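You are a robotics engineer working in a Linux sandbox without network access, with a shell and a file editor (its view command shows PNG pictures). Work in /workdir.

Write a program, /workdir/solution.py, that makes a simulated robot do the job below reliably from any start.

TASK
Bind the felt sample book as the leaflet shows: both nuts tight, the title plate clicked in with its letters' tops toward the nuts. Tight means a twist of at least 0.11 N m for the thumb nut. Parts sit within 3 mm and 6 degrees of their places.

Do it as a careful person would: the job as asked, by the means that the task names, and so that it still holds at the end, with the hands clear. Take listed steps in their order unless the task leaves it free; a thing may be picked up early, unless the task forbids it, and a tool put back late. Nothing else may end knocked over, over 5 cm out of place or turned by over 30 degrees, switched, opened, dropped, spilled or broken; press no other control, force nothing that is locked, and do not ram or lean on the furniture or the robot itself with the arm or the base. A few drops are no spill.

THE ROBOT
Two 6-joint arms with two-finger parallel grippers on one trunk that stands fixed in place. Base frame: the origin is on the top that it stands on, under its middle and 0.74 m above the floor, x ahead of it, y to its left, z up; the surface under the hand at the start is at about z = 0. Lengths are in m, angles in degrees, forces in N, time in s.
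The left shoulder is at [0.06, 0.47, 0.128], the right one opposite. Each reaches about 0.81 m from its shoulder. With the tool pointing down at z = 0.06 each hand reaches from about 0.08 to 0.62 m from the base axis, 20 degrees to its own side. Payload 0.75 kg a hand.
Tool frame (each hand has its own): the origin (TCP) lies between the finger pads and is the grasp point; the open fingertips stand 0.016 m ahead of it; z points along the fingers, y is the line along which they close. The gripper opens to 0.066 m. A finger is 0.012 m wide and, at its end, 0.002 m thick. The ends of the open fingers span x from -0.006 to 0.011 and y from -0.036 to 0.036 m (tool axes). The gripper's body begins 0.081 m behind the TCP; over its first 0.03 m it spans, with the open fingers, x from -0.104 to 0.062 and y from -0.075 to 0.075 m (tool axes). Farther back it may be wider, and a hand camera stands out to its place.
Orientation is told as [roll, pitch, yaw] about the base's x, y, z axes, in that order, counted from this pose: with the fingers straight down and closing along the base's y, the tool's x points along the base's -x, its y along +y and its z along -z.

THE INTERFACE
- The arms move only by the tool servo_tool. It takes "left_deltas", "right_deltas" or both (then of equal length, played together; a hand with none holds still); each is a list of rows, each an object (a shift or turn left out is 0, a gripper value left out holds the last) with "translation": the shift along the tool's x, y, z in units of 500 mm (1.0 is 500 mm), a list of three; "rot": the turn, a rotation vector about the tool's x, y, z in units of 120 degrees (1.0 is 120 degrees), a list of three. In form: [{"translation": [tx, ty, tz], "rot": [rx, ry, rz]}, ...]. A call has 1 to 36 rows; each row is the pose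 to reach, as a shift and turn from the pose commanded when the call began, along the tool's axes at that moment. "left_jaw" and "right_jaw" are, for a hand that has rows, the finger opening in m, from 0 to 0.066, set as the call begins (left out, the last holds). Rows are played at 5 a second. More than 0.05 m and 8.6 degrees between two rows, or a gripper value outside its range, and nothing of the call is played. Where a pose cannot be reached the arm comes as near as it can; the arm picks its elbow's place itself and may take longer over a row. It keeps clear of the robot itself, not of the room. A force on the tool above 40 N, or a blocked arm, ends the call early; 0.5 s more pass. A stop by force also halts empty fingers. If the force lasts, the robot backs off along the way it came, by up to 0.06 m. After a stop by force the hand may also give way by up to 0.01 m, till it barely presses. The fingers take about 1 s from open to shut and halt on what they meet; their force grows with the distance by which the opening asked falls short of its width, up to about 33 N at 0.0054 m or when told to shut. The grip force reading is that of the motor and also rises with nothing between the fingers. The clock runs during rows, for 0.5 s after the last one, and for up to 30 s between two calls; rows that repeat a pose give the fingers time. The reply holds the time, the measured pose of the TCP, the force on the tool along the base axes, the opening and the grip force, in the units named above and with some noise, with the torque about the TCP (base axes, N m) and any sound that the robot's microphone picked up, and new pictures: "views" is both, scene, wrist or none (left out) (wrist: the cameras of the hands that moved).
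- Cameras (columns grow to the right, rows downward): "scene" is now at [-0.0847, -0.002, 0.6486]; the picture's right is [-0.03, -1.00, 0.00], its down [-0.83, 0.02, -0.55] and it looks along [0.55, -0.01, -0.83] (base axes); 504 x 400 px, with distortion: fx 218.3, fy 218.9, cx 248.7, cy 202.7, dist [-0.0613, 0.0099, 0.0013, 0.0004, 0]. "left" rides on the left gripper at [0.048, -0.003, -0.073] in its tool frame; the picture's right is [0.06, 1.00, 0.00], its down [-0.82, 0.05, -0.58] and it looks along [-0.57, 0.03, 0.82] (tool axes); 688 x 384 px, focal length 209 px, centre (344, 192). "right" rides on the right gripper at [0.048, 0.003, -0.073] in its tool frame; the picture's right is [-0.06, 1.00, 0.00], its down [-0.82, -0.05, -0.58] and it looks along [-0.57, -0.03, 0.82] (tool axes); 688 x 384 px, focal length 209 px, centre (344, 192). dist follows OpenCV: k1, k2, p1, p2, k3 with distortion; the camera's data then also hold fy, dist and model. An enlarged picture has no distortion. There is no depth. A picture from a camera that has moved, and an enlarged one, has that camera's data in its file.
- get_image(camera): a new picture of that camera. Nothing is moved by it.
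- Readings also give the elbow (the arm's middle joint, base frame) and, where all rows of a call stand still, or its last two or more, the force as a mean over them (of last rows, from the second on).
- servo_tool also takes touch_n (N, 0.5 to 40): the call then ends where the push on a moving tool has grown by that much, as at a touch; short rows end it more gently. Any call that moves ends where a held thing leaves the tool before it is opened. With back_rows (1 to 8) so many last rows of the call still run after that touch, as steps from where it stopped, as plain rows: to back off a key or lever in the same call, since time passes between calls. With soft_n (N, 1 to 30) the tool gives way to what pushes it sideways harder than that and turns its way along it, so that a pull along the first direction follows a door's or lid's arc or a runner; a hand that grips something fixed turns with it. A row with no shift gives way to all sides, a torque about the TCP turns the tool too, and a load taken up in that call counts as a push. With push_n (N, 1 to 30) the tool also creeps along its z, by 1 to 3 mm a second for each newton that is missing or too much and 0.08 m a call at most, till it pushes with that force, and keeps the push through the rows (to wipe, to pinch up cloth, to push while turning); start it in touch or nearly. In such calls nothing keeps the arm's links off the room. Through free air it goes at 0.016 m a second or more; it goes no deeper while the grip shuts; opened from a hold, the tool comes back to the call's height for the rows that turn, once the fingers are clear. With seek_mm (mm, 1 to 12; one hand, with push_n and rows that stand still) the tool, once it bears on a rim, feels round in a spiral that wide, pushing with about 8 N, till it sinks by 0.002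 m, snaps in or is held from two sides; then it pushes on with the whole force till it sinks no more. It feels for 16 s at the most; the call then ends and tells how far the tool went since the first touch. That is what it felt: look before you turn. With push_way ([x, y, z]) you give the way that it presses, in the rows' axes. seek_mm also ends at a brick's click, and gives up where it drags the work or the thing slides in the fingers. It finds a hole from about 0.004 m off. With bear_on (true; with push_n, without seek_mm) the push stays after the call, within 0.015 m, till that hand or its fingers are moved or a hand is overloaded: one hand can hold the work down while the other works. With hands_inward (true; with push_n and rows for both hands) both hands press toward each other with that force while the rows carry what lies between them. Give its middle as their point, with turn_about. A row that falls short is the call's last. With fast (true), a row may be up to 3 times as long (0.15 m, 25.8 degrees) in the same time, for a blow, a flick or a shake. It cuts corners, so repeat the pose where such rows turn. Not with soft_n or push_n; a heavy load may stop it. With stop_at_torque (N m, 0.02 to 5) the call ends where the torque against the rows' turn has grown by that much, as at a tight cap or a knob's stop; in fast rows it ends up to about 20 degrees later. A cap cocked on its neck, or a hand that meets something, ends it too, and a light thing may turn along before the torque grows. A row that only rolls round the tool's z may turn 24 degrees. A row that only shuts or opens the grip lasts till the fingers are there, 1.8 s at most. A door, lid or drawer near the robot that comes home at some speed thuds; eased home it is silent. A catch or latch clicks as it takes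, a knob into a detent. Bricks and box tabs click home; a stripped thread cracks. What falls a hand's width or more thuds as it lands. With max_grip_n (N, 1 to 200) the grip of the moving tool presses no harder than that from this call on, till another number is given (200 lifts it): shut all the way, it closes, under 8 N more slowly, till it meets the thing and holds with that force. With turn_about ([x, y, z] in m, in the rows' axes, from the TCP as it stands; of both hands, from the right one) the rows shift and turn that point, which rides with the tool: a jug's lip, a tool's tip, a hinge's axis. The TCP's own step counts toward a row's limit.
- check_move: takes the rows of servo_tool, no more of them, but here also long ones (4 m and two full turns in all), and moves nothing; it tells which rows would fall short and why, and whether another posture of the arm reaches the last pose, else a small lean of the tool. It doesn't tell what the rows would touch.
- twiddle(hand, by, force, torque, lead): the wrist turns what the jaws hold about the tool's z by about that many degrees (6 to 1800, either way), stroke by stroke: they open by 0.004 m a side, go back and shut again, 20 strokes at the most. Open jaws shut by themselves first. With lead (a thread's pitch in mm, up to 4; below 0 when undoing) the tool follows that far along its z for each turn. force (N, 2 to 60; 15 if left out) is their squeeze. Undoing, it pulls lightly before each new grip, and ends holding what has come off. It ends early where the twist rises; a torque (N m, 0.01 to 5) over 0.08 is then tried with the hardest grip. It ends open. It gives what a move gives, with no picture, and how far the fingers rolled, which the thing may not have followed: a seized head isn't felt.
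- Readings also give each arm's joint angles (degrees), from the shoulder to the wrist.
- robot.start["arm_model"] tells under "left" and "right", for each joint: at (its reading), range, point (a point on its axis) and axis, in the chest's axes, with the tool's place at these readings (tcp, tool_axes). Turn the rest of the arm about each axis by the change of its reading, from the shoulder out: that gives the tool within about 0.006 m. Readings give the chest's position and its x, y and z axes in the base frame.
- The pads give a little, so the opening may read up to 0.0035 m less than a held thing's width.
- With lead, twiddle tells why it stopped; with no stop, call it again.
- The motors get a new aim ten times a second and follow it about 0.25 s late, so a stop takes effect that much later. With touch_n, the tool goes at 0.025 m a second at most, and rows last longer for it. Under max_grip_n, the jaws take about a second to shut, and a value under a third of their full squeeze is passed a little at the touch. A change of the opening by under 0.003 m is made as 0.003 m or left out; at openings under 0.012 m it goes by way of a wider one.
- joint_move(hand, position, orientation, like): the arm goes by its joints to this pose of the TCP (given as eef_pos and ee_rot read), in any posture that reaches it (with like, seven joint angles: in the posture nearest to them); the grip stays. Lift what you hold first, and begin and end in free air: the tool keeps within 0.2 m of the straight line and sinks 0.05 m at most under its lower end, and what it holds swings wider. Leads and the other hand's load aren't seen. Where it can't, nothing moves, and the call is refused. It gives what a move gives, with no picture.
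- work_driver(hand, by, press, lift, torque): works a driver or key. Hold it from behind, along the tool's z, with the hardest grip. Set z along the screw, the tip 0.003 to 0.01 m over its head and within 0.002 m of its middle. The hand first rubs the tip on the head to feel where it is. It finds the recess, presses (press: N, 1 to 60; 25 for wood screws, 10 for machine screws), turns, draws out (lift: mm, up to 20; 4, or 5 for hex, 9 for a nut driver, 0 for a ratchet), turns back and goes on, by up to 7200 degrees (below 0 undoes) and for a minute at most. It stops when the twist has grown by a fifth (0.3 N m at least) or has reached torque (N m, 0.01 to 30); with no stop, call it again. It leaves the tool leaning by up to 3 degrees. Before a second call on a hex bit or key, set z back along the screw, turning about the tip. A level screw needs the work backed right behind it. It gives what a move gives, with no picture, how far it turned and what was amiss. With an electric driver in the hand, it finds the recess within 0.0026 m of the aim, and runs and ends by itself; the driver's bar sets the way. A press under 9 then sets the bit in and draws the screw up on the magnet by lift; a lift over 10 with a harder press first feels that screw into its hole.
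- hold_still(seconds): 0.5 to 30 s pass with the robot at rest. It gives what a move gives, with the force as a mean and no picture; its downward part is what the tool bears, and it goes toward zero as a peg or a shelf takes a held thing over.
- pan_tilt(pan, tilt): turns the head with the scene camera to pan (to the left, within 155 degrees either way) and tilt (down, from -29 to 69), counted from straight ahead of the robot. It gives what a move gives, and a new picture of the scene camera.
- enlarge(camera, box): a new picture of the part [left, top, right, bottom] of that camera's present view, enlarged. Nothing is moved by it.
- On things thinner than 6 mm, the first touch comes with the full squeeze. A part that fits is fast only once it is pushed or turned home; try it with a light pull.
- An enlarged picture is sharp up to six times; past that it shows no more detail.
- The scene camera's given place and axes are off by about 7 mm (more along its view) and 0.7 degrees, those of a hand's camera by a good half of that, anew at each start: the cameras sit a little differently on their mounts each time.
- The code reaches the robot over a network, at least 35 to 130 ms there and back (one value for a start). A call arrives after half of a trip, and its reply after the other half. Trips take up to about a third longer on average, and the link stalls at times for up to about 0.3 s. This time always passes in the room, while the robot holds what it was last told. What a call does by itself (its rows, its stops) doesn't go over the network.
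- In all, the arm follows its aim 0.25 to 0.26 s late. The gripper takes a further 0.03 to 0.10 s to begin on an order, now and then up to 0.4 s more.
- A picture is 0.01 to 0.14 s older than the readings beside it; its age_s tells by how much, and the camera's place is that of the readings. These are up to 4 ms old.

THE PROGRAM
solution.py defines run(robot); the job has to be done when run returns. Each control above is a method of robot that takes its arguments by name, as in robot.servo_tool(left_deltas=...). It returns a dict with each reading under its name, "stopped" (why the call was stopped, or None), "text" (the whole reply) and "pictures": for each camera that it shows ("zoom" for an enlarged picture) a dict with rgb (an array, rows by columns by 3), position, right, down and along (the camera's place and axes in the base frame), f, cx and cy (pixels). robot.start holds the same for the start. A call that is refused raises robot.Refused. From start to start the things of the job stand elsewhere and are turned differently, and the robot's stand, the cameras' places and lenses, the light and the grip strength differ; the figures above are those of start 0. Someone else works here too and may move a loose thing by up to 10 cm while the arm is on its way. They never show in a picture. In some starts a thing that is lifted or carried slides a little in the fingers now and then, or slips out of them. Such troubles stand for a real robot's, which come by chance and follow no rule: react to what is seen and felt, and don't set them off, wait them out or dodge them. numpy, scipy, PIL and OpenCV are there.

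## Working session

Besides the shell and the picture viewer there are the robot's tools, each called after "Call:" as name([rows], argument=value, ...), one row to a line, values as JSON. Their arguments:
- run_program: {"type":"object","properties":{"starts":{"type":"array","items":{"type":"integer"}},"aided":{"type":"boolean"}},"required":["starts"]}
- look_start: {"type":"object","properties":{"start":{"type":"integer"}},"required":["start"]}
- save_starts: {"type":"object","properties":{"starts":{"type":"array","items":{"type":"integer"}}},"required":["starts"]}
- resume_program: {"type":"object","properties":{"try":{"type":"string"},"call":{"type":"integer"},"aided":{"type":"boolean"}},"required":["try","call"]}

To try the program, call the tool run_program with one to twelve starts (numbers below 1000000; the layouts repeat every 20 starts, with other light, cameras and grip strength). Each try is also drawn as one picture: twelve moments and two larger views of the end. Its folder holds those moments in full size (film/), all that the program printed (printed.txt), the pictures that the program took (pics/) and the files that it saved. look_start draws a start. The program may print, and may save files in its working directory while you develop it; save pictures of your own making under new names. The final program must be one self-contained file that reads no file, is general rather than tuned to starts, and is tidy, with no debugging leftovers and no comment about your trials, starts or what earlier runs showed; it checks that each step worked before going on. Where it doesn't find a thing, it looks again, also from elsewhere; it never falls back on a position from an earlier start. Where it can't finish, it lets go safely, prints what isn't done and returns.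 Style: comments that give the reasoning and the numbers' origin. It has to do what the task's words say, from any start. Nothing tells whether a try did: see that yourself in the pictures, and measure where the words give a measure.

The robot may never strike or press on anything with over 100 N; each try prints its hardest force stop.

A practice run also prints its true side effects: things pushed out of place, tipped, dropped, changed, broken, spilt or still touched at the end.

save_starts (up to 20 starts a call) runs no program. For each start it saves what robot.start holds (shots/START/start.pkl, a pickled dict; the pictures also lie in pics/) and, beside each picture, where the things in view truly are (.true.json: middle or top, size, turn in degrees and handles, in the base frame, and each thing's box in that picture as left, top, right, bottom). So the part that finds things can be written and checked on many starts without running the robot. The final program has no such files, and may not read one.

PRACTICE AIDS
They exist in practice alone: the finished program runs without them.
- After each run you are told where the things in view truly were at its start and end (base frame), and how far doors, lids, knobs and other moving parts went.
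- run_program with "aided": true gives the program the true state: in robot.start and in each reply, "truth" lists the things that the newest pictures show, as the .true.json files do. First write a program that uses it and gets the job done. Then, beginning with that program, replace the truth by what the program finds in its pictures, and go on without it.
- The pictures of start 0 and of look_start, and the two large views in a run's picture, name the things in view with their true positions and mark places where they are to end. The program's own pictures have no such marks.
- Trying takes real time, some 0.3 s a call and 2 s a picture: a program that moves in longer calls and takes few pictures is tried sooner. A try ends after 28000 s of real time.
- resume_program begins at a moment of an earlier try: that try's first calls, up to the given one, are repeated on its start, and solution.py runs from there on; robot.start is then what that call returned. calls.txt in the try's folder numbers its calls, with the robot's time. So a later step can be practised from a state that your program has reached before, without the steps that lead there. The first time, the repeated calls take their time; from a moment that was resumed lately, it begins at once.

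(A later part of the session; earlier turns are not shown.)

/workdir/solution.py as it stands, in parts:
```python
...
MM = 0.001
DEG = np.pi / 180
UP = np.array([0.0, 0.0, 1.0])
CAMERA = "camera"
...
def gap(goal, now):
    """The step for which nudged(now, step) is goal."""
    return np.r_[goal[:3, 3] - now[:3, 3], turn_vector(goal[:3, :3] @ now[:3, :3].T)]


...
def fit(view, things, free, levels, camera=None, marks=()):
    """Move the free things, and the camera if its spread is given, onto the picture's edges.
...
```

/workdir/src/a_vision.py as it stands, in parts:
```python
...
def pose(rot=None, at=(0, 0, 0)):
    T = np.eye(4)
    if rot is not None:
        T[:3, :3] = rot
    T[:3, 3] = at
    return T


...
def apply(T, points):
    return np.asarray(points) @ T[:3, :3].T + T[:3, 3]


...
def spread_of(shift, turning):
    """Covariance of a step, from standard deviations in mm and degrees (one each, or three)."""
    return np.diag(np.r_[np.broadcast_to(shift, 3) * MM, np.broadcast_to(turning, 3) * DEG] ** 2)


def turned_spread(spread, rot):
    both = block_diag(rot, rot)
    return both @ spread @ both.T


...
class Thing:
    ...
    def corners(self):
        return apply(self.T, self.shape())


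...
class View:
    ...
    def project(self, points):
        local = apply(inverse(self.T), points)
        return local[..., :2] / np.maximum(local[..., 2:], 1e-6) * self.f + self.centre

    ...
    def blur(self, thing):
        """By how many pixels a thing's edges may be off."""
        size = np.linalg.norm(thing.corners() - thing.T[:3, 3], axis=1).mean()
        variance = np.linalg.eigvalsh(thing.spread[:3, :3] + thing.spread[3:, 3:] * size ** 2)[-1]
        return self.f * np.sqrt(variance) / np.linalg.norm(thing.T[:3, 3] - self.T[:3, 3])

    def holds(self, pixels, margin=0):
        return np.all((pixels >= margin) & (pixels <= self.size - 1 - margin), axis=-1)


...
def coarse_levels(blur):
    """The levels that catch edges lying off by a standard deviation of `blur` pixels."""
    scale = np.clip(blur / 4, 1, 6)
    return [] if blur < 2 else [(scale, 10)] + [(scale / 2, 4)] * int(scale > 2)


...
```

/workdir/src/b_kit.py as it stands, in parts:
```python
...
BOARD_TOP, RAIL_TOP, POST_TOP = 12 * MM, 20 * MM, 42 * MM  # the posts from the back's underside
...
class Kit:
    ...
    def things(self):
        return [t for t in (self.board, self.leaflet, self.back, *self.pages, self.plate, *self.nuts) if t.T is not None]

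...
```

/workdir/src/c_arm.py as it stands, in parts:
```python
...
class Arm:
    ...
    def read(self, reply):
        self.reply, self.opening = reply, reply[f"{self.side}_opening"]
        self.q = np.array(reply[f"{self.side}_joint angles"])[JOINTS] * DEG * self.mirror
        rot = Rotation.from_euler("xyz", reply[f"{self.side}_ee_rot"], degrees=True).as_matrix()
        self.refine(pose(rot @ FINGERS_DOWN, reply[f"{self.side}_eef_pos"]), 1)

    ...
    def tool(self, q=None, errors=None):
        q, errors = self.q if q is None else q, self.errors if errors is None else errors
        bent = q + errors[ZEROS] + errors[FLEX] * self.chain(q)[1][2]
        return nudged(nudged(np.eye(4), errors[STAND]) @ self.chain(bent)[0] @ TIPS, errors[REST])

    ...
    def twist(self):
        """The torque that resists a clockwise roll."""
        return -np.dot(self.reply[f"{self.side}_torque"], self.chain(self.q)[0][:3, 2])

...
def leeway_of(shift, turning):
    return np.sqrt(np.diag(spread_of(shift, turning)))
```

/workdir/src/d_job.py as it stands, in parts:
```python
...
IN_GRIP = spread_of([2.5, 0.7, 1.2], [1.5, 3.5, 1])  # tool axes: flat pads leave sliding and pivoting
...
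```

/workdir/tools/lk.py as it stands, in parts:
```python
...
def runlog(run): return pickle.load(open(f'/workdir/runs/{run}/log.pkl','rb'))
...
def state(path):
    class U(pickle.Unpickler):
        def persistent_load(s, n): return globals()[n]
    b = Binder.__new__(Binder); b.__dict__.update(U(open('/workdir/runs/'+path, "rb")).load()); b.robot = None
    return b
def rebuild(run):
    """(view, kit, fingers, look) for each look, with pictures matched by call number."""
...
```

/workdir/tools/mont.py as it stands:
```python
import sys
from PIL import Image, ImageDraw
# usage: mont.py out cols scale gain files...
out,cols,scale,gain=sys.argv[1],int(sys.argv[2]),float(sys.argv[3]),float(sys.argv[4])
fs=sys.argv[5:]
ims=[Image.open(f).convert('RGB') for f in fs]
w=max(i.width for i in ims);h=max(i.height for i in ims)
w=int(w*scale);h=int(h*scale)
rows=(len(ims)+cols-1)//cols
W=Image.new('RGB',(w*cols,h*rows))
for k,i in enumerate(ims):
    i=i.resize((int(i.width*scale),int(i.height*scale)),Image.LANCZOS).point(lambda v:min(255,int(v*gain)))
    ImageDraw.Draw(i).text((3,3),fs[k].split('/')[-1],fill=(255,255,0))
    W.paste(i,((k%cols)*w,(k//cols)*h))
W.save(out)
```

View /workdir/pics/m.png

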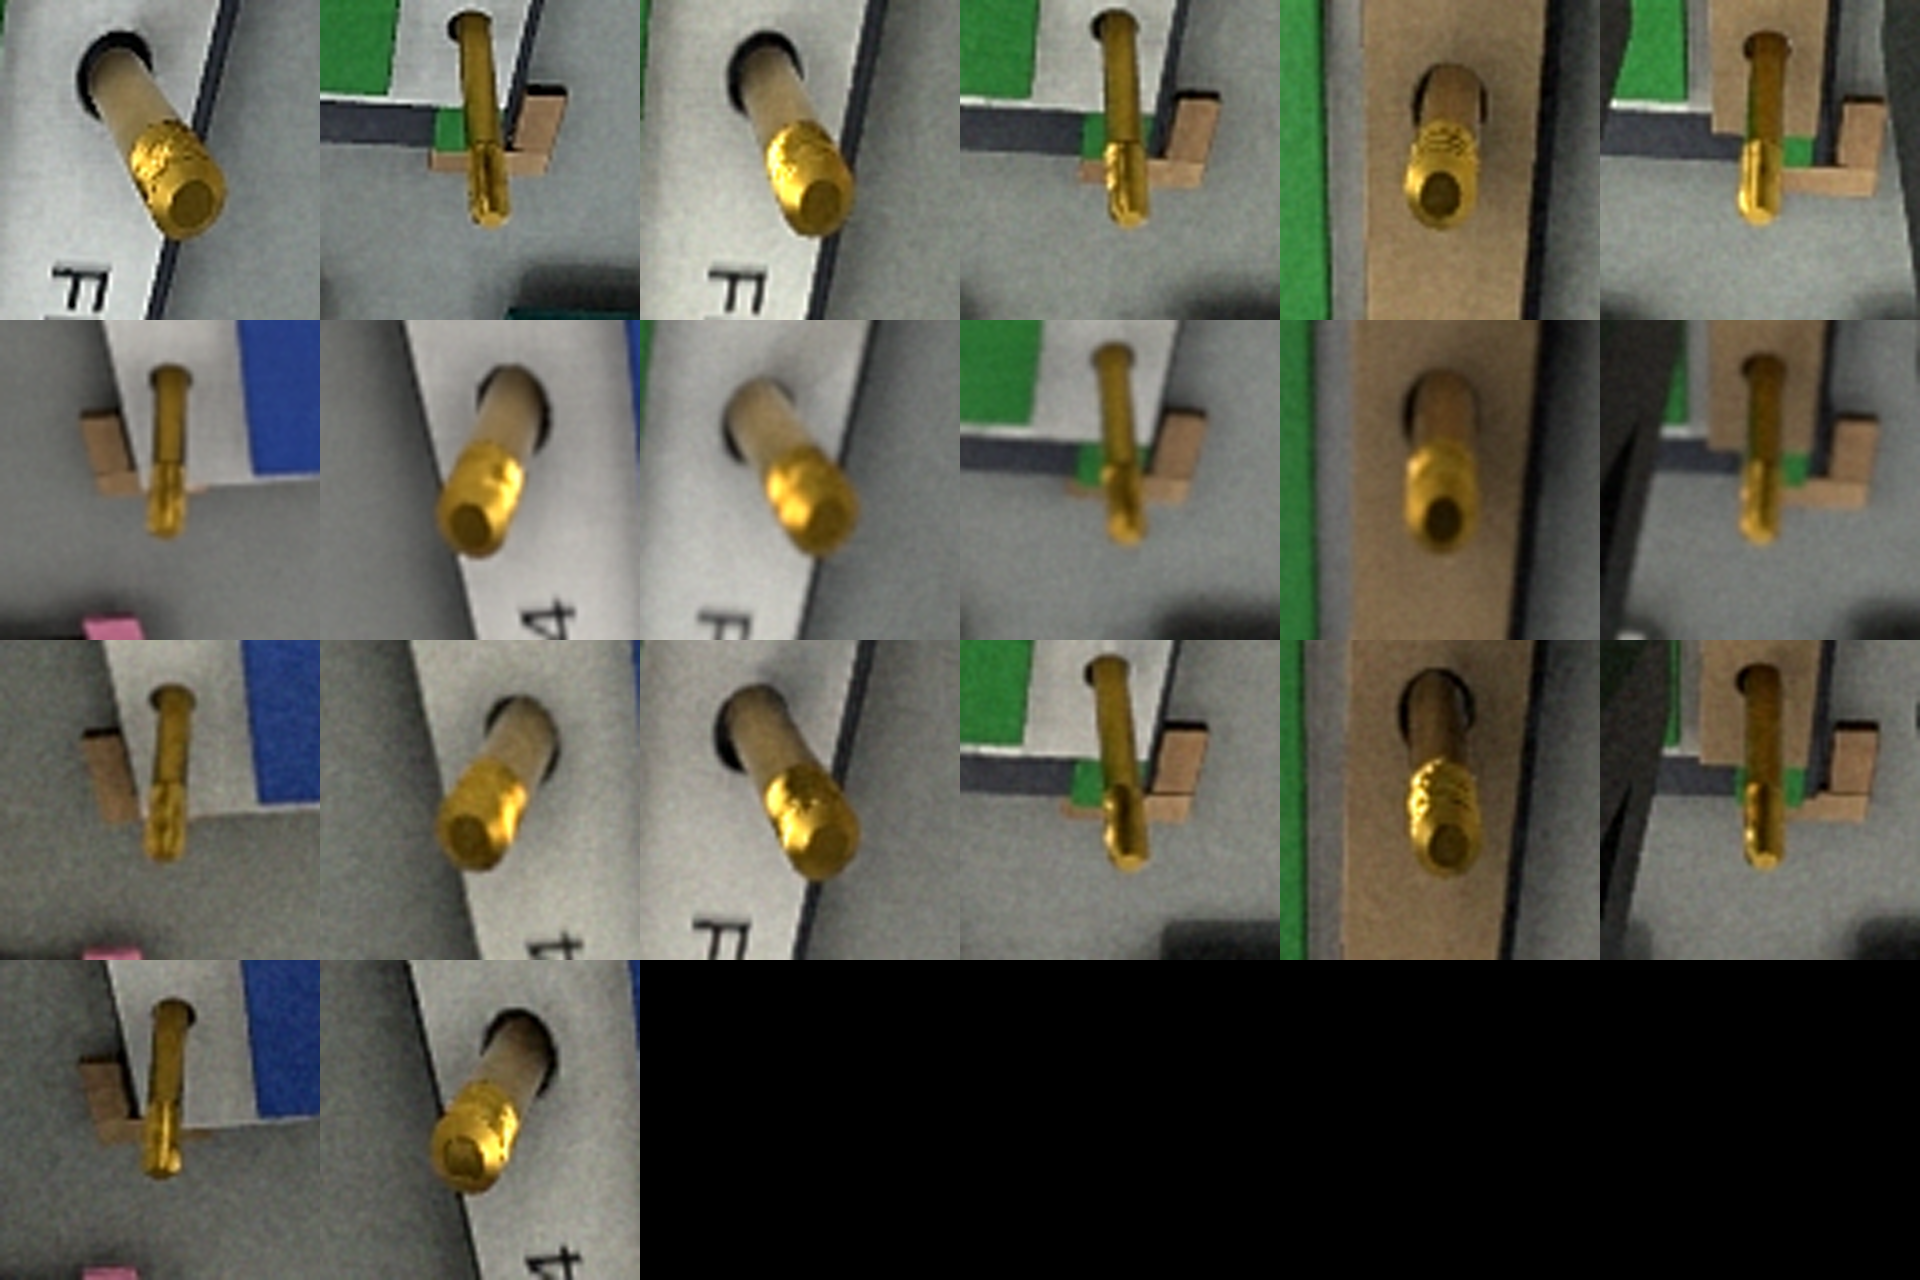

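```bash
cd /workdir; cat > /tmp/h4.py <<'EOF'
exec(open('/workdir/tools/lk.py').read())
import re
def refit(get,i):
    v,kit,fg,l=get(i); things=kit.things()+[fg]
    held=[t for t in things if t.name==l['held']][0]; held.rides=CAMERA
    held.spread=turned_spread(IN_GRIP,l['tool'][:3,:3]); T0=held.T.copy(); B0=kit.back.T.copy()
    free=[t for t in things if t.spread is not None and v.holds(v.project(t.corners())).any()]
    marks=[kit.board]+[t for t in free if t is not held]
    fit(v,things,[held],coarse_levels(v.blur(held)))
    for _ in range(2): E,after=fit(v,things,free,[(1,4),(1,2)],spread_of(0.4,0.15),marks)
    tips=pose(at=POST_TOP*UP)
    return (gap(held.T,kit.back.T@tips)-gap(T0,B0@tips))/leeway_of(1,1),held.name
def vec(s): return np.array(re.search(r'\[(.*?)\]',s).group(1).split(),float)
rows=[]
for run in sys.argv[1:]:
    get,L=rebuild(run)
    for line in open(f'runs/{run}/printed.txt'):
        if line.startswith('== thumb'): break
        if line.startswith('  look'): n=int(line.split()[1])
        if line.startswith('   beside'): d,name=refit(get,n)
        if line.startswith('   aligned'): a=vec(line)+d
        if line.startswith('   engaged'):
            e=vec(line)+d
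            rows.append((e[2],run[4:],n,name,d,a,e))
        if line.startswith('   seen'):
            d2,_=refit(get,n); rows[-1]+=(vec(line)+d2,)
for r in sorted(rows,key=lambda r:r[0]): print(r[1],r[2],r[3][:8],'d',r[4][:3],'al',r[5][[0,1,2,5]],'en',r[6][[0,1,2,5]],'seen' if len(r)>7 else '',r[7][[0,1,2,3]] if len(r)>7 else '')
EOF
python /tmp/h4.py 033_start1 033_start4 033_start10 2>&1 | cut -c1-170
```

```text
start4 42 pink lea d [-0.06  0.29  0.12] al [-0.48  0.63  3.11 -0.  ] en [ 0.13  0.99 -6.9   0.18] seen [-0.67 -0.21 -7.24  0.55]
start1 11 spacer 1 d [-0.1   0.14  0.66] al [ 0.02  0.29  3.77 -0.28] en [ 0.8   0.68 -6.75 -0.08] seen [-0.57  0.48 -6.23  0.99]
start1 15 blue lea d [-0.29 -0.05  0.04] al [-0.4   0.24  3.31  0.43] en [-0.48 -0.77 -6.63  0.04] seen [-0.25 -0.51 -7.44 -3.73]
start1 63 pink lea d [-0.07  0.28  0.11] al [-0.15  0.44  3.51 -0.02] en [ 0.91  0.75 -6.42  0.15] seen [-0.72 -0.29 -6.75  0.43]
start1 69 spacer 5 d [0.15 0.02 0.69] al [-0.18  0.3   3.08  0.06] en [ 0.52  1.56 -6.15  0.25] seen [-1.28  1.2  -3.6   3.05]
start1 34 red leaf d [ 0.06 -0.37 -0.06] al [ 0.11 -0.03  3.41 -0.12] en [ 0.3   0.64 -5.63  0.16] seen [-0.95  0.11 -5.44  0.3 ]
start4 13 blue lea d [-0.04 -0.06  0.08] al [-0.31  0.11  2.81 -0.23] en [ 0.53  0.36 -5.3   0.18] seen [ 0.25  0.05 -5.17 -0.47]
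start10 43 yellow l d [ 0.02  0.   -0.01] al [0.39 0.43 2.86 0.01] en [-0.9  -0.3  -5.22  0.1 ] seen [-1.07 -0.88 -5.29 -0.83]
start4 32 yellow l d [-0.06 -0.07  0.06] al [0.19 0.23 1.97 0.25] en [-0.28 -0.9  -5.18  0.32] seen [ 0.18 -0.74 -4.58 -0.88]
start1 42 yellow l d [-0.06 -0.82  0.25] al [-0.44 -1.22  2.72  0.13] en [-0.36 -1.05 -5.14  0.08] seen [-0.28 -0.4  -5.35 -0.64]
start10 6 green le d [-0.01  0.   -0.03] al [0.02 0.09 2.78 0.01] en [-0.48  0.53 -5.01  0.07] seen [-1.   -0.31 -4.72  1.01]
start10 70 front co d [-0.2   0.21  0.08] al [-0.55  0.02  3.42 -0.2 ] en [ 0.43  1.92 -4.95  0.1 ] seen [ 0.22  0.84 -5.21 -0.3 ]
start4 50 front co d [-0.23 -0.57  0.07] al [-0.39 -0.52  2.92 -0.25] en [ 0.07 -0.64 -4.76 -0.29] seen [-0.57 -0.73 -5.07 -0.79]
start10 16 blue lea d [ 0.   -0.03  0.02] al [ 0.39  0.09  1.74 -0.33] en [-0.75 -0.3  -4.72  0.22] seen [-0.75 -0.96 -4.68 -0.3 ]
start1 30 spacer 2 d [ 0.   -0.73  0.71] al [ 0.34 -0.73  3.28 -0.13] en [ 0.28 -0.19 -4.68  0.17] seen [ 0.46 -0.34 -4.31  0.52]
start1 38 spacer 3 d [-0.03  0.09  0.71] al [ 0.07 -0.32  3.4  -0.13] en [ 0.56  1.09 -4.03 -0.08] seen [-0.85  0.32 -3.54  1.46]
start10 30 spacer 2 d [-0.12 -0.53  0.65] al [-0.08 -0.72  2.29 -0.1 ] en [-0.05 -0.68 -3.87  0.11] seen [ 0.13 -1.22 -2.94 -1.33]
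start4 9 spacer 1 d [-0.03  1.71  0.95] al [0.33 1.68 3.72 0.36] en [-0.26  1.75 -3.77  0.26] seen [-0.87  0.94 -2.79  1.01]
start1 7 green le d [-0.04 -0.02  0.04] al [ 0.13  0.17  2.3  -0.05] en [ 0.89 -0.16 -3.72 -0.02] seen [-0.62  0.07 -3.72  0.18]
start10 59 pink lea d [ 0.    0.01 -0.04] al [0.27 0.06 1.37 0.1 ] en [-0.78  0.69 -3.69 -0.02] seen [-0.67  0.   -3.65  0.56]
start10 63 spacer 5 d [-0.02  0.19  0.9 ] al [ 0.21  0.45  3.45 -0.13] en [ 0.    0.71 -3.06 -0.09] seen [-0.54 -0.04 -2.4   1.36]
start4 23 red leaf d [0.07 0.31 0.15] al [-0.36  0.4   2.45 -0.1 ] en [ 0.97 -0.11 -2.96 -0.11] seen [-0.19 -1.15 -2.9   0.35]
start10 10 spacer 1 d [-0.16  0.25  0.71] al [-0.06  0.07  2.19  0.12] en [-0.01  1.03 -2.63  0.06] seen [-0.39 -0.37 -2.57  1.24]
start10 39 spacer 3 d [ 0.66 -0.11  0.68] al [ 0.47  0.3   3.3  -0.11] en [ 0.03  1.66 -2.6  -0.22] seen [-1.07  0.71 -2.45  1.58]
start1 81 spacer 5 d [-0.24  0.49  0.83] al [-0.18  0.24  4.09  0.28] en [ 0.72  0.42 -2.51  0.53] seen [-1.37  0.52 -2.43  2.54]
start4 5 green le d [0.1  0.17 0.14] al [0.12 0.32 1.88 0.12] en [ 0.74  1.2  -2.45  0.15] seen [-0.69  0.02 -2.4   0.82]
start1 85 front co d [-0.33  0.08  0.01] al [-0.38  0.38  2.79 -0.02] en [ 0.25  1.97 -2.42 -0.15] seen [ 0.64  0.83 -2.13 -0.31]
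start4 18 spacer 2 d [ 0.12 -2.58  1.18] al [-0.23 -2.54  3.76 -0.25] en [-0.37 -1.4  -2.33  0.13] seen [-0.16 -0.58 -1.12 -0.59]
start4 28 spacer 3 d [-0.17  2.76  1.33] al [-0.15  2.82  4.66 -0.09] en [ 0.96  2.14 -2.3  -0.07] seen [ 0.19  0.36 -2.03  0.1 ]
start10 35 red leaf d [ 0.06  0.04 -0.06] al [-0.   -0.1   2.48  0.27] en [ 0.01  1.38 -2.21  0.3 ] seen [-0.51 -0.45 -2.21  0.47]
start4 46 spacer 5 d [-0.15  1.46  1.09] al [-0.01  1.42  3.34  0.08] en [ 1.    0.6  -2.19  0.11] seen [ 0.64 -0.15 -1.69  0.89]
start10 55 pink lea d [-0.06 -0.1  -0.02] al [ 0.24 -0.17  1.84  0.39] en [-0.23  0.49 -1.92  0.16]  
start1 6 green le d [-0.07  0.46  0.07] al [0.13 0.13 3.09 0.03] en [-0.07  1.72 -1.91  0.05]  
start10 34 red leaf d [ 0.1  -0.06 -0.08] al [-0.27 -0.08  1.72 -0.04] en [ 0.5  -0.34 -1.89  0.01]  
start10 56 pink lea d [-0.04  0.01 -0.02] al [ 0.4  -0.1   2.34 -0.08] en [ 0.34  0.37 -1.85 -0.17]  
start1 5 green le d [-0.05 -0.09  0.04] al [ 0.03 -0.24  1.98  0.11] en [ 0.12  1.66 -1.83  0.22]  
start10 47 spacer 4 d [-0.07 -1.76  1.1 ] al [-0.17 -1.33  3.8  -0.02] en [-0.41 -1.04 -1.8  -0.07] seen [-0.    0.55 -2.68 -0.06]
start10 69 front co d [-0.23  0.16  0.05] al [-0.14  0.43  1.87  0.13] en [ 1.07  0.32 -1.77  0.2 ]  
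start1 67 spacer 5 d [-0.    0.11  0.68] al [ 0.07  0.3   3.45 -0.04] en [ 0.46 -0.96 -1.76 -0.05] seen [-1.59 -0.95 -0.47  1.54]
start10 5 green le d [-0.    0.03  0.01] al [ 0.2   0.06  1.87 -0.04] en [-0.15  0.01 -1.67  0.15]  
start1 59 spacer 4 d [0.11 0.95 0.53] al [0.13 0.52 3.11 0.07] en [ 1.17  1.61 -1.57 -0.16] seen [ 1.3   0.84 -1.27 -0.69]
start4 38 spacer 4 d [-0.01 -1.92  1.19] al [-0.02 -1.87  4.3   0.09] en [ 0.13 -1.3  -1.48  0.12] seen [-0.41 -2.34 -1.23  0.11]
start1 22 spacer 2 d [ 0.03 -2.48  1.13] al [ 0.   -2.82  3.56 -0.03] en [ 0.65 -2.18 -1.27  0.01] seen [ 0.29 -2.18  0.11 -0.52]
start10 68 front co d [-0.05  0.12  0.01] al [ 0.41  0.46  1.9  -0.15] en [ 0.33  0.19 -1.26 -0.15]  
start10 58 pink lea d [-0.05  0.06 -0.03] al [ 0.2   0.43  2.71 -0.02] en [ 0.81 -0.13 -1.19 -0.01]  
start1 25 spacer 2 d [ 0.06 -2.64  1.04] al [-0.03 -2.22  4.58 -0.01] en [ 0.1  -2.12 -1.02  0.04] seen [-0.65 -1.73  0.16 -0.8 ]
start1 20 spacer 2 d [ 0.06 -2.2   0.97] al [ 0.44 -2.24  4.15 -0.09] en [ 0.6  -2.51 -0.95 -0.04]  
start1 19 spacer 2 d [ 0.04 -1.92  0.98] al [ 0.42 -1.56  3.69 -0.16] en [ 0.16 -2.35 -0.82  0.07]  
start1 21 spacer 2 d [ 0.05 -2.33  1.12] al [-0.34 -2.49  3.46  0.15] en [ 0.26 -2.14 -0.74  0.09]  
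start4 17 spacer 2 d [ 0.02 -2.75  1.08] al [ 0.39 -2.32  3.11 -0.07] en [ 0.09 -2.63 -0.69 -0.11]  
start10 54 pink lea d [ 0.09 -0.03  0.06] al [0.45 0.06 2.83 0.1 ] en [ 1.34 -0.75 -0.68  0.33]  
start4 27 spacer 3 d [-0.11  2.69  1.3 ] al [ 0.2   2.39  4.31 -0.19] en [-0.83  2.16 -0.57 -0.03]  
start10 57 pink lea d [-0.05  0.01 -0.02] al [0.24 0.13 1.44 0.05] en [ 0.01  0.75 -0.29 -0.06]  
start10 21 spacer 2 d [ 0.01 -2.5   1.21] al [ 0.4  -2.62  4.61 -0.03] en [ 0.78 -1.87 -0.1  -0.02]  
start10 23 spacer 2 d [-0.   -2.99  1.31] al [ 0.17 -2.85  4.63  0.  ] en [ 0.56 -2.28 -0.08 -0.03]  
start1 24 spacer 2 d [ 0.08 -2.47  1.05] al [-0.2  -2.77  3.95 -0.21] en [ 0.59 -1.99 -0.06 -0.29]  
start1 48 spacer 4 d [ 0.18 -2.96  1.36] al [ 0.55 -3.3   3.    0.03] en [ 0.71 -3.42 -0.   -0.  ]  
start10 22 spacer 2 d [ 0.05 -2.79  1.31] al [-0.32 -3.08  4.93 -0.02] en [-0.1  -2.75  0.04 -0.12]  
start1 51 spacer 4 d [ 0.06 -3.04  1.3 ] al [ 0.11 -2.84  2.95 -0.09] en [ 0.42 -2.68  0.05 -0.1 ]  
start4 37 spacer 4 d [ 0.03 -2.83  1.53] al [ 0.01 -2.76  3.41 -0.05] en [ 0.41 -2.17  0.12 -0.08]  
start1 47 spacer 4 d [ 0.04 -2.62  1.33] al [ 0.37 -2.68  3.2  -0.23] en [ 0.73 -2.32  0.13 -0.27]  
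start10 24 spacer 2 d [ 0.06 -2.63  1.26] al [-0.34 -2.52  3.91 -0.12] en [ 0.31 -2.28  0.15 -0.13]  
start1 50 spacer 4 d [ 0.13 -3.31  1.39] al [-0.07 -2.88  2.91  0.35] en [ 0.01 -2.59  0.23  0.27]  
start1 46 spacer 4 d [ 0.18 -1.75  1.26] al [ 0.64 -1.57  2.82 -0.07] en [ 0.73 -2.1   0.27 -0.12]  
start1 49 spacer 4 d [ 0.02 -3.04  1.4 ] al [-0.3  -3.05  2.99 -0.13] en [-0.06 -3.32  0.28  0.17]  
start10 25 spacer 2 d [-0.03 -2.51  1.26] al [ 0.12 -2.08  4.25 -0.13] en [ 0.13 -1.9   0.3  -0.05]  
start10 20 spacer 2 d [-0.08 -2.39  1.21] al [ 0.51 -2.12  3.76 -0.05] en [ 0.37 -2.56  0.34 -0.09]  
start4 36 spacer 4 d [-0.13 -2.78  1.57] al [ 0.1  -2.45  4.49  0.2 ] en [-0.33 -2.95  0.91  0.24]  
```

```bash
cd /workdir; awk '/spacer 4: it does not/,/CHECKPOINT.*spacer 4/' runs/033_start1/printed.txt | cut -c1-220; echo; awk '/== spacer 5/,/CHECKPOINT.*spacer 5/' runs/033_start1/printed.txt | cut -c1-200
```

```text
spacer 4: it does not go on
  look 52 call 335 right blur 1.6 met 0.93 of 299 back cover:9/9
  candidate [ 354.45 -347.55   20.  ] 3.3543804
  look 53 call 337 right blur 2.1 met 0.78 of 123 back cover:0/0
  ways [(114, 7), (113, 5), (104, 1), (103, 3), (102, 2), (102, 1), (101, 1), (99, 6)] [ 353.24 -347.23   20.82]
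  look 54 call 339 right blur 1.5 met 0.96 of 340 back cover:9/9
  shut 0.0147 [  -0.2     2.58    0.69 1000.  ]
  STOPPED 344 servo_tool stopped in row 16 (right hand): the held thing left the tool; the commanded pose is now the measured one
spacer 4: stopped in row 16 (right hand): the held thing left the tool; the commanded pose is now the measured one
  look 55 call 347 right blur 1.5 met 0.95 of 495 back cover:14/31
  candidate [315.66 -92.4   20.  ] 3.57289
  look 56 call 349 right blur 1.3 met 0.93 of 551 back cover:16/23
  ways [(67, 18), (53, 27), (45, 36)] [312.09 -94.66  39.7 ]
  look 57 call 351 right blur 2.9 met 0.80 of 429 back cover:50/61
  ways [(140, 18)] [312.03 -94.93  36.73]
  look 58 call 353 right blur 1.6 met 0.94 of 435 back cover:7/7
  shut 0.015 [  -0.5     1.37    0.52 1000.  ]
  look 59 call 360 right blur 2.0 met 0.98 of 406 back cover:12/14 spacer 4:99/101
   back moved [-0.05  0.14 -0.03  0.01 -0.   -0.21] grip [-3.49  0.45  3.04 -0.27  0.47  1.39]
   beside [-13.41   2.92   6.73  -0.29   0.54  -1.16] [0.8, 2.1, -1.8]
   aligned [ 0.02 -0.43  2.58 -0.13 -0.03  0.16] [1.4, 2.3, -1.2]
   engaged [ 1.06  0.66 -2.1  -0.12  0.06 -0.07] [-1.1, -1.7, -1.1]
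  look 60 call 365 right blur 1.1 met 0.91 of 412 back cover:3/3 spacer 4:87/117
   back moved [ 0.12  0.07 -0.02  0.01  0.   -0.04] grip [-1.1  -0.26  0.45 -0.97 -0.2   0.25]
   seen [ 1.24  1.13 -2.29  0.03  1.14 -0.03] [-1.1, -1.7, -1.1]
   centred [ 0.18  0.4  -5.44 -0.61  1.47  0.05] [-2.1, -3.3, -2.6]
   ledge [  0.23   1.01 -16.45  -1.14   1.79  -0.  ] [4.0, 7.7, -0.6]
   down [ -0.43   1.19 -10.41   0.76  -0.37  -0.14] [-3.0, -4.4, 0.0]
  look 61 call 375 right blur 1.1 met 0.77 of 562 back cover:11/60
  lies False 1.00 [-0.47  0.05  0.08  0.   -0.06  0.08]
CHECKPOINT 375 spacer 4

== spacer 5
  look 66 call 401 left blur 1.6 met 0.96 of 401 back cover:7/7
  shut 0.015 [   0.55   -1.34    0.14 1000.  ]
  look 67 call 407 left blur 2.3 met 0.84 of 478 back cover:9/13 spacer 5:120/125
   back moved [ 0.2  -0.23  0.    0.01  0.01 -0.17] grip [ 0.27  0.69  0.32  0.08 -0.54 -0.44]
   beside [-13.31   0.55   6.13  -0.46   0.14   0.65] [-0.4, -1.0, -1.5]
   aligned [ 0.07  0.19  2.77 -0.07  0.45 -0.02] [3.0, -3.5, 0.1]
   engaged [ 0.46 -1.07 -2.44 -0.    0.39 -0.03] [1.4, -2.0, 0.0]
  look 68 call 413 left blur 1.2 met 0.90 of 472 back cover:38/49 spacer 5:113/133
   back moved [ 0.24 -0.2   0.02 -0.01 -0.03  0.27] grip [-0.04 -0.19 -1.72  0.42  1.19  0.09]
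   seen [-1.44 -1.01 -0.85  1.18  0.87 -0.41] [1.4, -2.0, 0.0]
  look 69 call 416 left blur 1.3 met 0.79 of 484 back cover:9/12 spacer 5:126/126
   back moved [-0.03  0.09 -0.01  0.02 -0.   -0.08] grip [ 0.05  0.14  1.59 -0.01 -1.4  -0.07]
   beside [-15.05  -1.11   4.66  -1.49   0.03   0.37] [0.1, 1.4, -0.9]
   aligned [-0.33  0.28  2.39  0.25  0.55 -0.02] [2.2, -2.2, -0.7]
   engaged [ 0.37  1.54 -6.84  0.89  0.89  0.17] [0.1, -0.5, -0.5]
  look 70 call 421 left blur 1.3 met 0.86 of 560 back cover:45/52 spacer 5:83/136
   back moved [ 0.09  0.12  0.01 -0.03 -0.    0.25] grip [-0.1  -0.41 -2.67 -0.25  1.68 -0.07]
   seen [-1.39  1.39 -4.1   2.56  0.67  0.07] [0.1, -0.5, -0.5]
   centred [ 0.01  0.13 -5.8   0.98 -0.07 -0.07] [3.9, -4.2, 1.1]
   ledge [ 0.53 -0.41 -8.8   0.83 -0.18  0.03] [4.1, -5.5, 6.8]
  look 71 call 427 left blur 1.1 met 0.84 of 535 back cover:53/60 spacer 5:77/132
   back moved [-0.1  -0.43  0.    0.02 -0.02 -0.16] grip [ 0.07 -0.11 -1.91 -0.09  2.69 -0.05]
   centred [ 0.08  0.58 -7.07  1.63 -1.25 -0.08] [0.5, -0.1, -1.9]
   ledge [  0.77  -0.51 -10.38   1.71  -1.22   0.01] [-0.5, 2.2, 2.5]
  look 72 call 433 left blur 1.2 met 0.82 of 487 back cover:4/13 spacer 5:61/122
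   back moved [ 0.08 -0.16  0.01  0.02 -0.01 -0.15] grip [ 0.02 -0.21 -0.34 -0.01  0.47  0.04]
spacer 5: it is not in the fingers as it should be
  look 73 call 442 left blur 1.7 met 0.93 of 323 back cover:7/7
  candidate [352.73 324.49  20.  ] 2.897239
  look 74 call 444 left blur 2.2 met 0.76 of 138 back cover:0/0
  ways [(107, 3), (104, 3), (102, 4), (102, 9), (101, 3), (99, 2), (99, 19), (95, 10)] [352.36 324.17  20.93]
  look 75 call 446 left blur 4.2 met 0.91 of 248 back cover:0/0
  ways [(168, 1), (161, 1), (159, 1), (159, 1), (158, 1), (157, 1), (152, 1), (151, 1)] [352.18 324.57  20.53]
  look 76 call 448 left blur 1.5 met 0.95 of 403 back cover:7/7
  shut 0.0147 [   0.2    -1.64    0.22 1000.  ]
  STOPPED 452 servo_tool stopped in row 6 (left hand): the held thing left the tool; the commanded pose is now the measured one
spacer 5: stopped in row 6 (left hand): the held thing left the tool; the commanded pose is now the measured one
  look 77 call 455 left blur 1.5 met 0.97 of 336 back cover:1/1
  candidate [352.99 303.3   20.  ] 3.1299207
  look 78 call 457 left blur 2.0 met 0.93 of 136 back cover:0/0
  ways [(109, 8), (109, 3), (107, 4), (106, 4), (102, 3), (101, 13), (95, 6), (95, 20)] [352.83 304.07  18.06]
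  look 79 call 459 left blur 4.1 met 0.94 of 196 back cover:0/0
  ways [(208, 5), (208, 5), (208, 5), (205, 5), (201, 5), (198, 5), (195, 5), (193, 5)] [353.03 303.9   17.72]
  look 80 call 461 left blur 1.5 met 0.95 of 329 back cover:5/6
  shut 0.0147 [  -0.56   -3.16    0.59 1000.  ]
  look 81 call 469 left blur 2.2 met 0.95 of 429 back cover:3/12 spacer 5:112/126
   back moved [-0.08  0.47 -0.02  0.01 -0.   -0.15] grip [-0.76 -0.46  2.47 -0.42 -0.82 -0.46]
   beside [-16.57  -2.72   6.13  -0.94  -0.39   0.65] [0.8, -1.3, -1.1]
   aligned [ 0.06 -0.25  3.26  0.39 -0.13  0.1 ] [4.3, -5.6, 1.5]
   engaged [ 0.96 -0.07 -3.34  0.95  0.16  0.35] [0.7, -1.0, 0.1]
  look 82 call 477 left blur 1.3 met 0.92 of 466 back cover:48/52 spacer 5:93/114
   back moved [ 0.7   0.1   0.02  0.   -0.06  0.06] grip [ 0.71 -0.12 -0.61 -0.08  1.09 -0.17]
   seen [-1.48  0.26 -3.11  1.97  0.22  0.5 ] [0.7, -1.0, 0.1]
   centred [ 0.5   0.01 -4.59  0.7  -0.75  0.04] [0.4, -0.6, -1.3]
   ledge [  0.37   0.88 -14.38   1.53  -0.43   0.07] [1.4, -3.5, -0.7]
   down [  0.37   0.88 -14.38   1.53  -0.43   0.07] [1.4, -3.5, -0.7]
  look 83 call 484 left blur 1.2 met 0.94 of 465 back cover:49/65
  lies True 0.99 [-0.61 -0.    0.08 -0.   -0.06 -0.07]
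CHECKPOINT 484 spacer 5
```

```bash
cd /workdir; awk '/== front cover/,/look 90 call/' runs/033_start10/printed.txt | cut -c1-170
```

```text
== front cover
  look 67 call 527 right blur 1.4 met 0.98 of 534 back cover:18/18
  shut 0.051 [ -16.88    2.49    2.24 1000.  ]
  look 68 call 539 right blur 1.8 met 0.97 of 479 back cover:8/8 front cover:205/208
   back moved [ 0.07  0.13 -0.   -0.01  0.01  0.36] grip [-1.75 -1.26  0.08  0.81 -0.11 -0.3 ]
   beside [-12.9    1.69   4.48  -0.12  -0.78  -0.18] [2.3, 4.0, -0.4]
   aligned [ 0.46  0.34  1.89  0.08 -0.2  -0.04] [-2.4, -3.8, -1.5]
   engaged [ 0.38  0.07 -1.27 -0.15 -0.03 -0.04] [1.4, 2.8, 1.5]
  look 69 call 557 right blur 0.7 met 0.95 of 484 back cover:7/18 front cover:204/208
   back moved [-0.14  0.17 -0.   -0.01  0.01  0.04] grip [-0.05 -0.02  0.02 -0.03  0.01  0.04]
   beside [-15.15  -0.6    2.62  -0.44   0.04   0.03] [1.8, 3.5, -0.1]
   aligned [ 0.09  0.27  1.82 -0.06  0.16 -0.03] [0.2, -0.8, -1.1]
   engaged [ 1.3   0.16 -1.82 -0.52  0.07  0.04] [-2.5, -4.9, -1.2]
  look 70 call 563 right blur 0.6 met 0.97 of 475 back cover:7/10 front cover:210/212
   back moved [ 0.   -0.1  -0.01 -0.01  0.01  0.06] grip [ 0.01  0.   -0.03  0.03 -0.01  0.01]
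   beside [-12.75  -1.64   4.06  -0.26  -0.03  -0.06] [0.6, 0.8, -1.8]
   aligned [-0.35 -0.19  3.34  0.2  -0.03 -0.15] [1.3, 1.8, -0.1]
   engaged [ 0.63  1.71 -5.03 -0.18  0.07  0.15] [-0.6, -1.1, -1.6]
  look 71 call 567 right blur 0.9 met 0.97 of 431 back cover:6/8 front cover:212/217
   back moved [ 0.55  0.37  0.01 -0.01  0.01  0.28] grip [-0.01  0.06  0.13 -0.23  0.03  0.01]
   seen [ 0.43  0.83 -5.2  -0.29  0.19 -0.07] [-0.6, -1.1, -1.6]
   centred [-0.33  0.58 -8.49 -0.82  0.7  -0.06] [-2.9, -5.1, -2.3]
   ledge [ -0.15   0.93 -13.03  -1.02   0.79  -0.07] [-2.6, -4.5, -0.9]
   down [ -0.15   0.93 -13.03  -1.02   0.79  -0.07] [-2.6, -4.5, -0.9]
  look 72 call 573 right blur 1.2 met 0.99 of 511 back cover:10/12
  lies True 0.94 [ 0.11  0.06 -0.7  -0.07 -1.36  0.13]
CHECKPOINT 573 front cover
== thumb nut
  look 73 call 576 left blur 1.5 met 0.99 of 382 back cover:19/21
  candidate [399.75  98.75  20.  ] 6.6648774
  look 74 call 578 left blur 3.4 met 0.57 of 80 back cover:0/10
  ways [(44, 0)] [397.96  98.24  13.11]
  look 75 call 580 left blur 1.0 met 0.94 of 477 back cover:36/51 thumb nut:21/23
  shut 0.0168 [   1.64   -1.72    5.14 1000.  ]
  look 76 call 587 left blur 1.0 met 0.92 of 391 back cover:7/13 thumb nut:17/22
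   back moved [ 0.41  0.06 -0.04 -0.03 -0.01  0.09] grip [-0.1  -0.05  1.34  0.2   3.01 -0.01]
   beside [  6.2  -10.57   4.48   2.56   1.85  -0.19] [1.8, -1.6, -0.4]
   aligned [-0.05 -0.34  2.22  0.23 -0.04 -2.04] [2.4, -4.2, -0.4]
   engaged [-0.65  1.03 -3.18  0.69  0.42  0.74] [2.2, -2.5, 0.3]
  look 77 call 602 left blur 1.0 met 0.95 of 396 back cover:32/40 thumb nut:13/20
   back moved [-0.23  0.89 -0.03 -0.05 -0.01  0.12] grip [-0.15  0.02  0.09  0.13  0.13 -0.01]
   seen [-0.2  -0.55 -3.52  0.89  0.52  0.64] [2.2, -2.5, 0.3]
  look 78 call 605 left blur 1.3 met 0.87 of 502 back cover:56/84 thumb nut:31/45
  lies True 0.83 [-0.11 -0.12  0.41  0.29 -0.01  0.02]
CHECKPOINT 605 nut on
  look 79 call 607 left blur 1.8 met 0.90 of 426 back cover:0/0 thumb nut:14/22
   dry [0.1  0.75 0.91] -0.005084448498449533
  look 80 call 617 left blur 0.9 met 0.97 of 418 back cover:0/0 thumb nut:21/28
   stroke nut -5.2 miss [ 1.35 -0.42  0.42] 0.016 [-0.02  0.02  0.01  0.    0.01 -0.02  0.02  0.03  0.04]
  look 81 call 630 left blur 0.6 met 0.67 of 428 back cover:0/0 thumb nut:3/24
thumb nut: it is not on its post
  look 82 call 633 left blur 1.5 met 0.90 of 463 back cover:14/30
  candidate [336.52  59.58  20.  ] 6.9298615
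  look 83 call 635 left blur 3.3 met 0.89 of 347 back cover:13/25
  ways [(23, 144), (18, 147), (11, 46), (10, 139), (8, 39), (4, 97), (4, 94), (4, 51)] [323.12  68.25  60.66]
  look 84 call 637 left blur 4.3 met 0.81 of 436 back cover:21/81
  ways [(15, 144), (13, 147), (11, 46), (5, 140), (4, 97), (4, 94), (4, 51), (3, 50)] [324.36  67.    61.79]
  look 85 call 639 left blur 4.5 met 0.65 of 429 back cover:52/81
  ways [(11, 142), (11, 46), (5, 147), (4, 97), (4, 94), (4, 51), (3, 50), (3, 139)] [325.88  70.53  62.41]
  look 86 call 641 left blur 4.4 met 0.71 of 390 back cover:11/71
  ways [(-2, 142), (-11, 46), (-11, 95), (-12, 97), (-14, 51), (-15, 131), (-15, 142), (-17, 50)] [325.04  71.24  62.2 ]
  candidate [512.02  -4.92  20.  ] 4.516784
  look 87 call 644 right blur 4.8 met 0.96 of 273 back cover:0/0
  ways [(14, 35), (12, 46), (12, 137), (11, 32), (9, 142), (7, 48), (5, 39), (1, 131)] [528.29 -13.59   5.55]
  look 88 call 646 right blur 4.3 met 0.98 of 326 back cover:0/0
  ways [(23, 44), (23, 136), (22, 142), (21, 33), (20, 32), (17, 39), (7, 102), (7, 47)] [522.69 -17.17  13.31]
  look 89 call 648 right blur 4.9 met 0.50 of 173 back cover:0/0
  ways [(38, 144), (30, 35), (29, 38), (18, 32)] [521.52 -14.69  17.88]
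  look 90 call 650 right blur 4.9 met 0.96 of 277 back cover:0/0
```

```bash
cd /workdir; R=runs/033_start10; python tools/mont.py pics/m.png 3 0.66 1 $R/look079.jpg $R/look080.jpg $R/look081.jpg $R/look083.jpg $R/look084.jpg $R/look087.jpg $R/look088.jpg $R/look089.jpg $R/look090.jpg; cat > /tmp/s1.py <<'EOF'
exec(open('/workdir/tools/lk.py').read())
b=state('033_start10/state0605.pkl'); arm=b.arms[0]
L=runlog('033_start10')
arm.errors=L['looks'][80]['errors']; B=L['looks'][80]['things']['back cover']
post=apply(B,[0,0.04,POST_TOP-0.0055])
for i in range(607,631):
    n,k,r=L['log'][i]
    if n!='servo_tool': print(i+1,n); continue
    arm.read(r)
    T=arm.tool()
    print(i+1,k.get('left_jaw'),'tool-post',(T[:3,3]-post)/MM,'tilt',T[:2,2]/DEG,'roll',round(arm.q[5]/DEG),'open',r['left_opening'],r['left_force'],round(arm.twist(),2))
EOF
python /tmp/s1.py
```

```text
608 None tool-post [-0.14 -0.88 -0.77] tilt [ 0.03 -0.02] roll 135 open 0.0297 [1.5, -3.3, 0.4] -0.02
609 None tool-post [-0.14 -0.98 -0.77] tilt [ 0.04 -0.03] roll 135 open 0.0297 [1.0, -2.3, -1.2] -0.0
610 None tool-post [-0.25 -1.09 -0.67] tilt [ 0.03 -0.08] roll 95 open 0.0297 [1.2, -2.8, -1.0] -0.0
611 None tool-post [-0.34 -1.21 -0.66] tilt [ 0.01 -0.14] roll 55 open 0.0297 [2.9, -4.5, -0.4] -0.03
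612 None tool-post [-0.56 -1.2  -0.67] tilt [-0.01 -0.15] roll 15 open 0.0297 [1.7, -2.5, -0.7] 0.01
613 None tool-post [-1.3  -0.26 -0.57] tilt [-0.2   0.07] roll -25 open 0.0297 [-0.3, 0.3, -1.4] -0.0
614 None tool-post [-0.88  0.28 -0.46] tilt [-0.11  0.23] roll -65 open 0.0297 [-1.1, 2.1, -1.1] 0.02
615 None tool-post [-0.9   0.17 -0.37] tilt [-0.16  0.18] roll -105 open 0.0297 [-2.2, 1.6, -0.6] -0.03
616 None tool-post [-0.24  0.27 -0.27] tilt [-0.01  0.18] roll 135 open 0.0297 [0.7, -1.1, -1.3] 0.03
617 get_image
618 0.0 tool-post [0.57 0.38 0.13] tilt [0.09 0.18] roll 135 open 0.0162 [-0.5, 0.9, 0.9] 0.03
619 None tool-post [0.98 0.56 0.53] tilt [0.07 0.15] roll 127 open 0.016 [0.7, -0.4, -0.4] -0.02
620 None tool-post [1.48 0.24 0.84] tilt [0.09 0.08] roll 95 open 0.016 [1.4, -1.0, 0.6] 0.02
621 None tool-post [ 2.42 -0.86  0.84] tilt [ 0.24 -0.29] roll 61 open 0.016 [2.0, -2.5, 0.9] 0.01
622 None tool-post [ 1.51 -2.07  2.03] tilt [ 0.23 -0.35] roll 28 open 0.016 [-0.6, 1.0, -1.7] -0.0
623 None tool-post [ 0.69 -2.25  1.83] tilt [ 0.17 -0.28] roll -5 open 0.016 [0.8, -3.1, -0.8] 0.01
624 None tool-post [ 0.17 -2.47  1.83] tilt [ 0.07 -0.32] roll -38 open 0.016 [-1.5, 1.2, -3.1] -0.02
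625 None tool-post [-0.11 -2.64  2.02] tilt [ 0.12 -0.27] roll -71 open 0.016 [-0.9, -0.5, -2.2] 0.01
626 None tool-post [-0.86 -2.62  1.82] tilt [-0.03 -0.2 ] roll -104 open 0.016 [0.0, -1.5, -0.3] 0.02
627 None tool-post [-1.08 -2.1   1.73] tilt [-0.1  -0.09] roll -137 open 0.016 [-0.1, -2.6, 1.0] 0.03
628 0.027 tool-post [-0.67 -1.9   1.73] tilt [-0.09 -0.1 ] roll -137 open 0.0269 [-1.2, 1.5, -0.7] 0.01
629 None tool-post [ 0.43 -1.08  1.83] tilt [-0.08 -0.  ] roll 134 open 0.0269 [-2.5, 2.6, -2.1] -0.02
630 get_image
631 None tool-post [-0.05 -0.2  28.14] tilt [-0.01 -0.1 ] roll 134 open 0.0269 [3.2, -5.5, -0.5] -0.05
```

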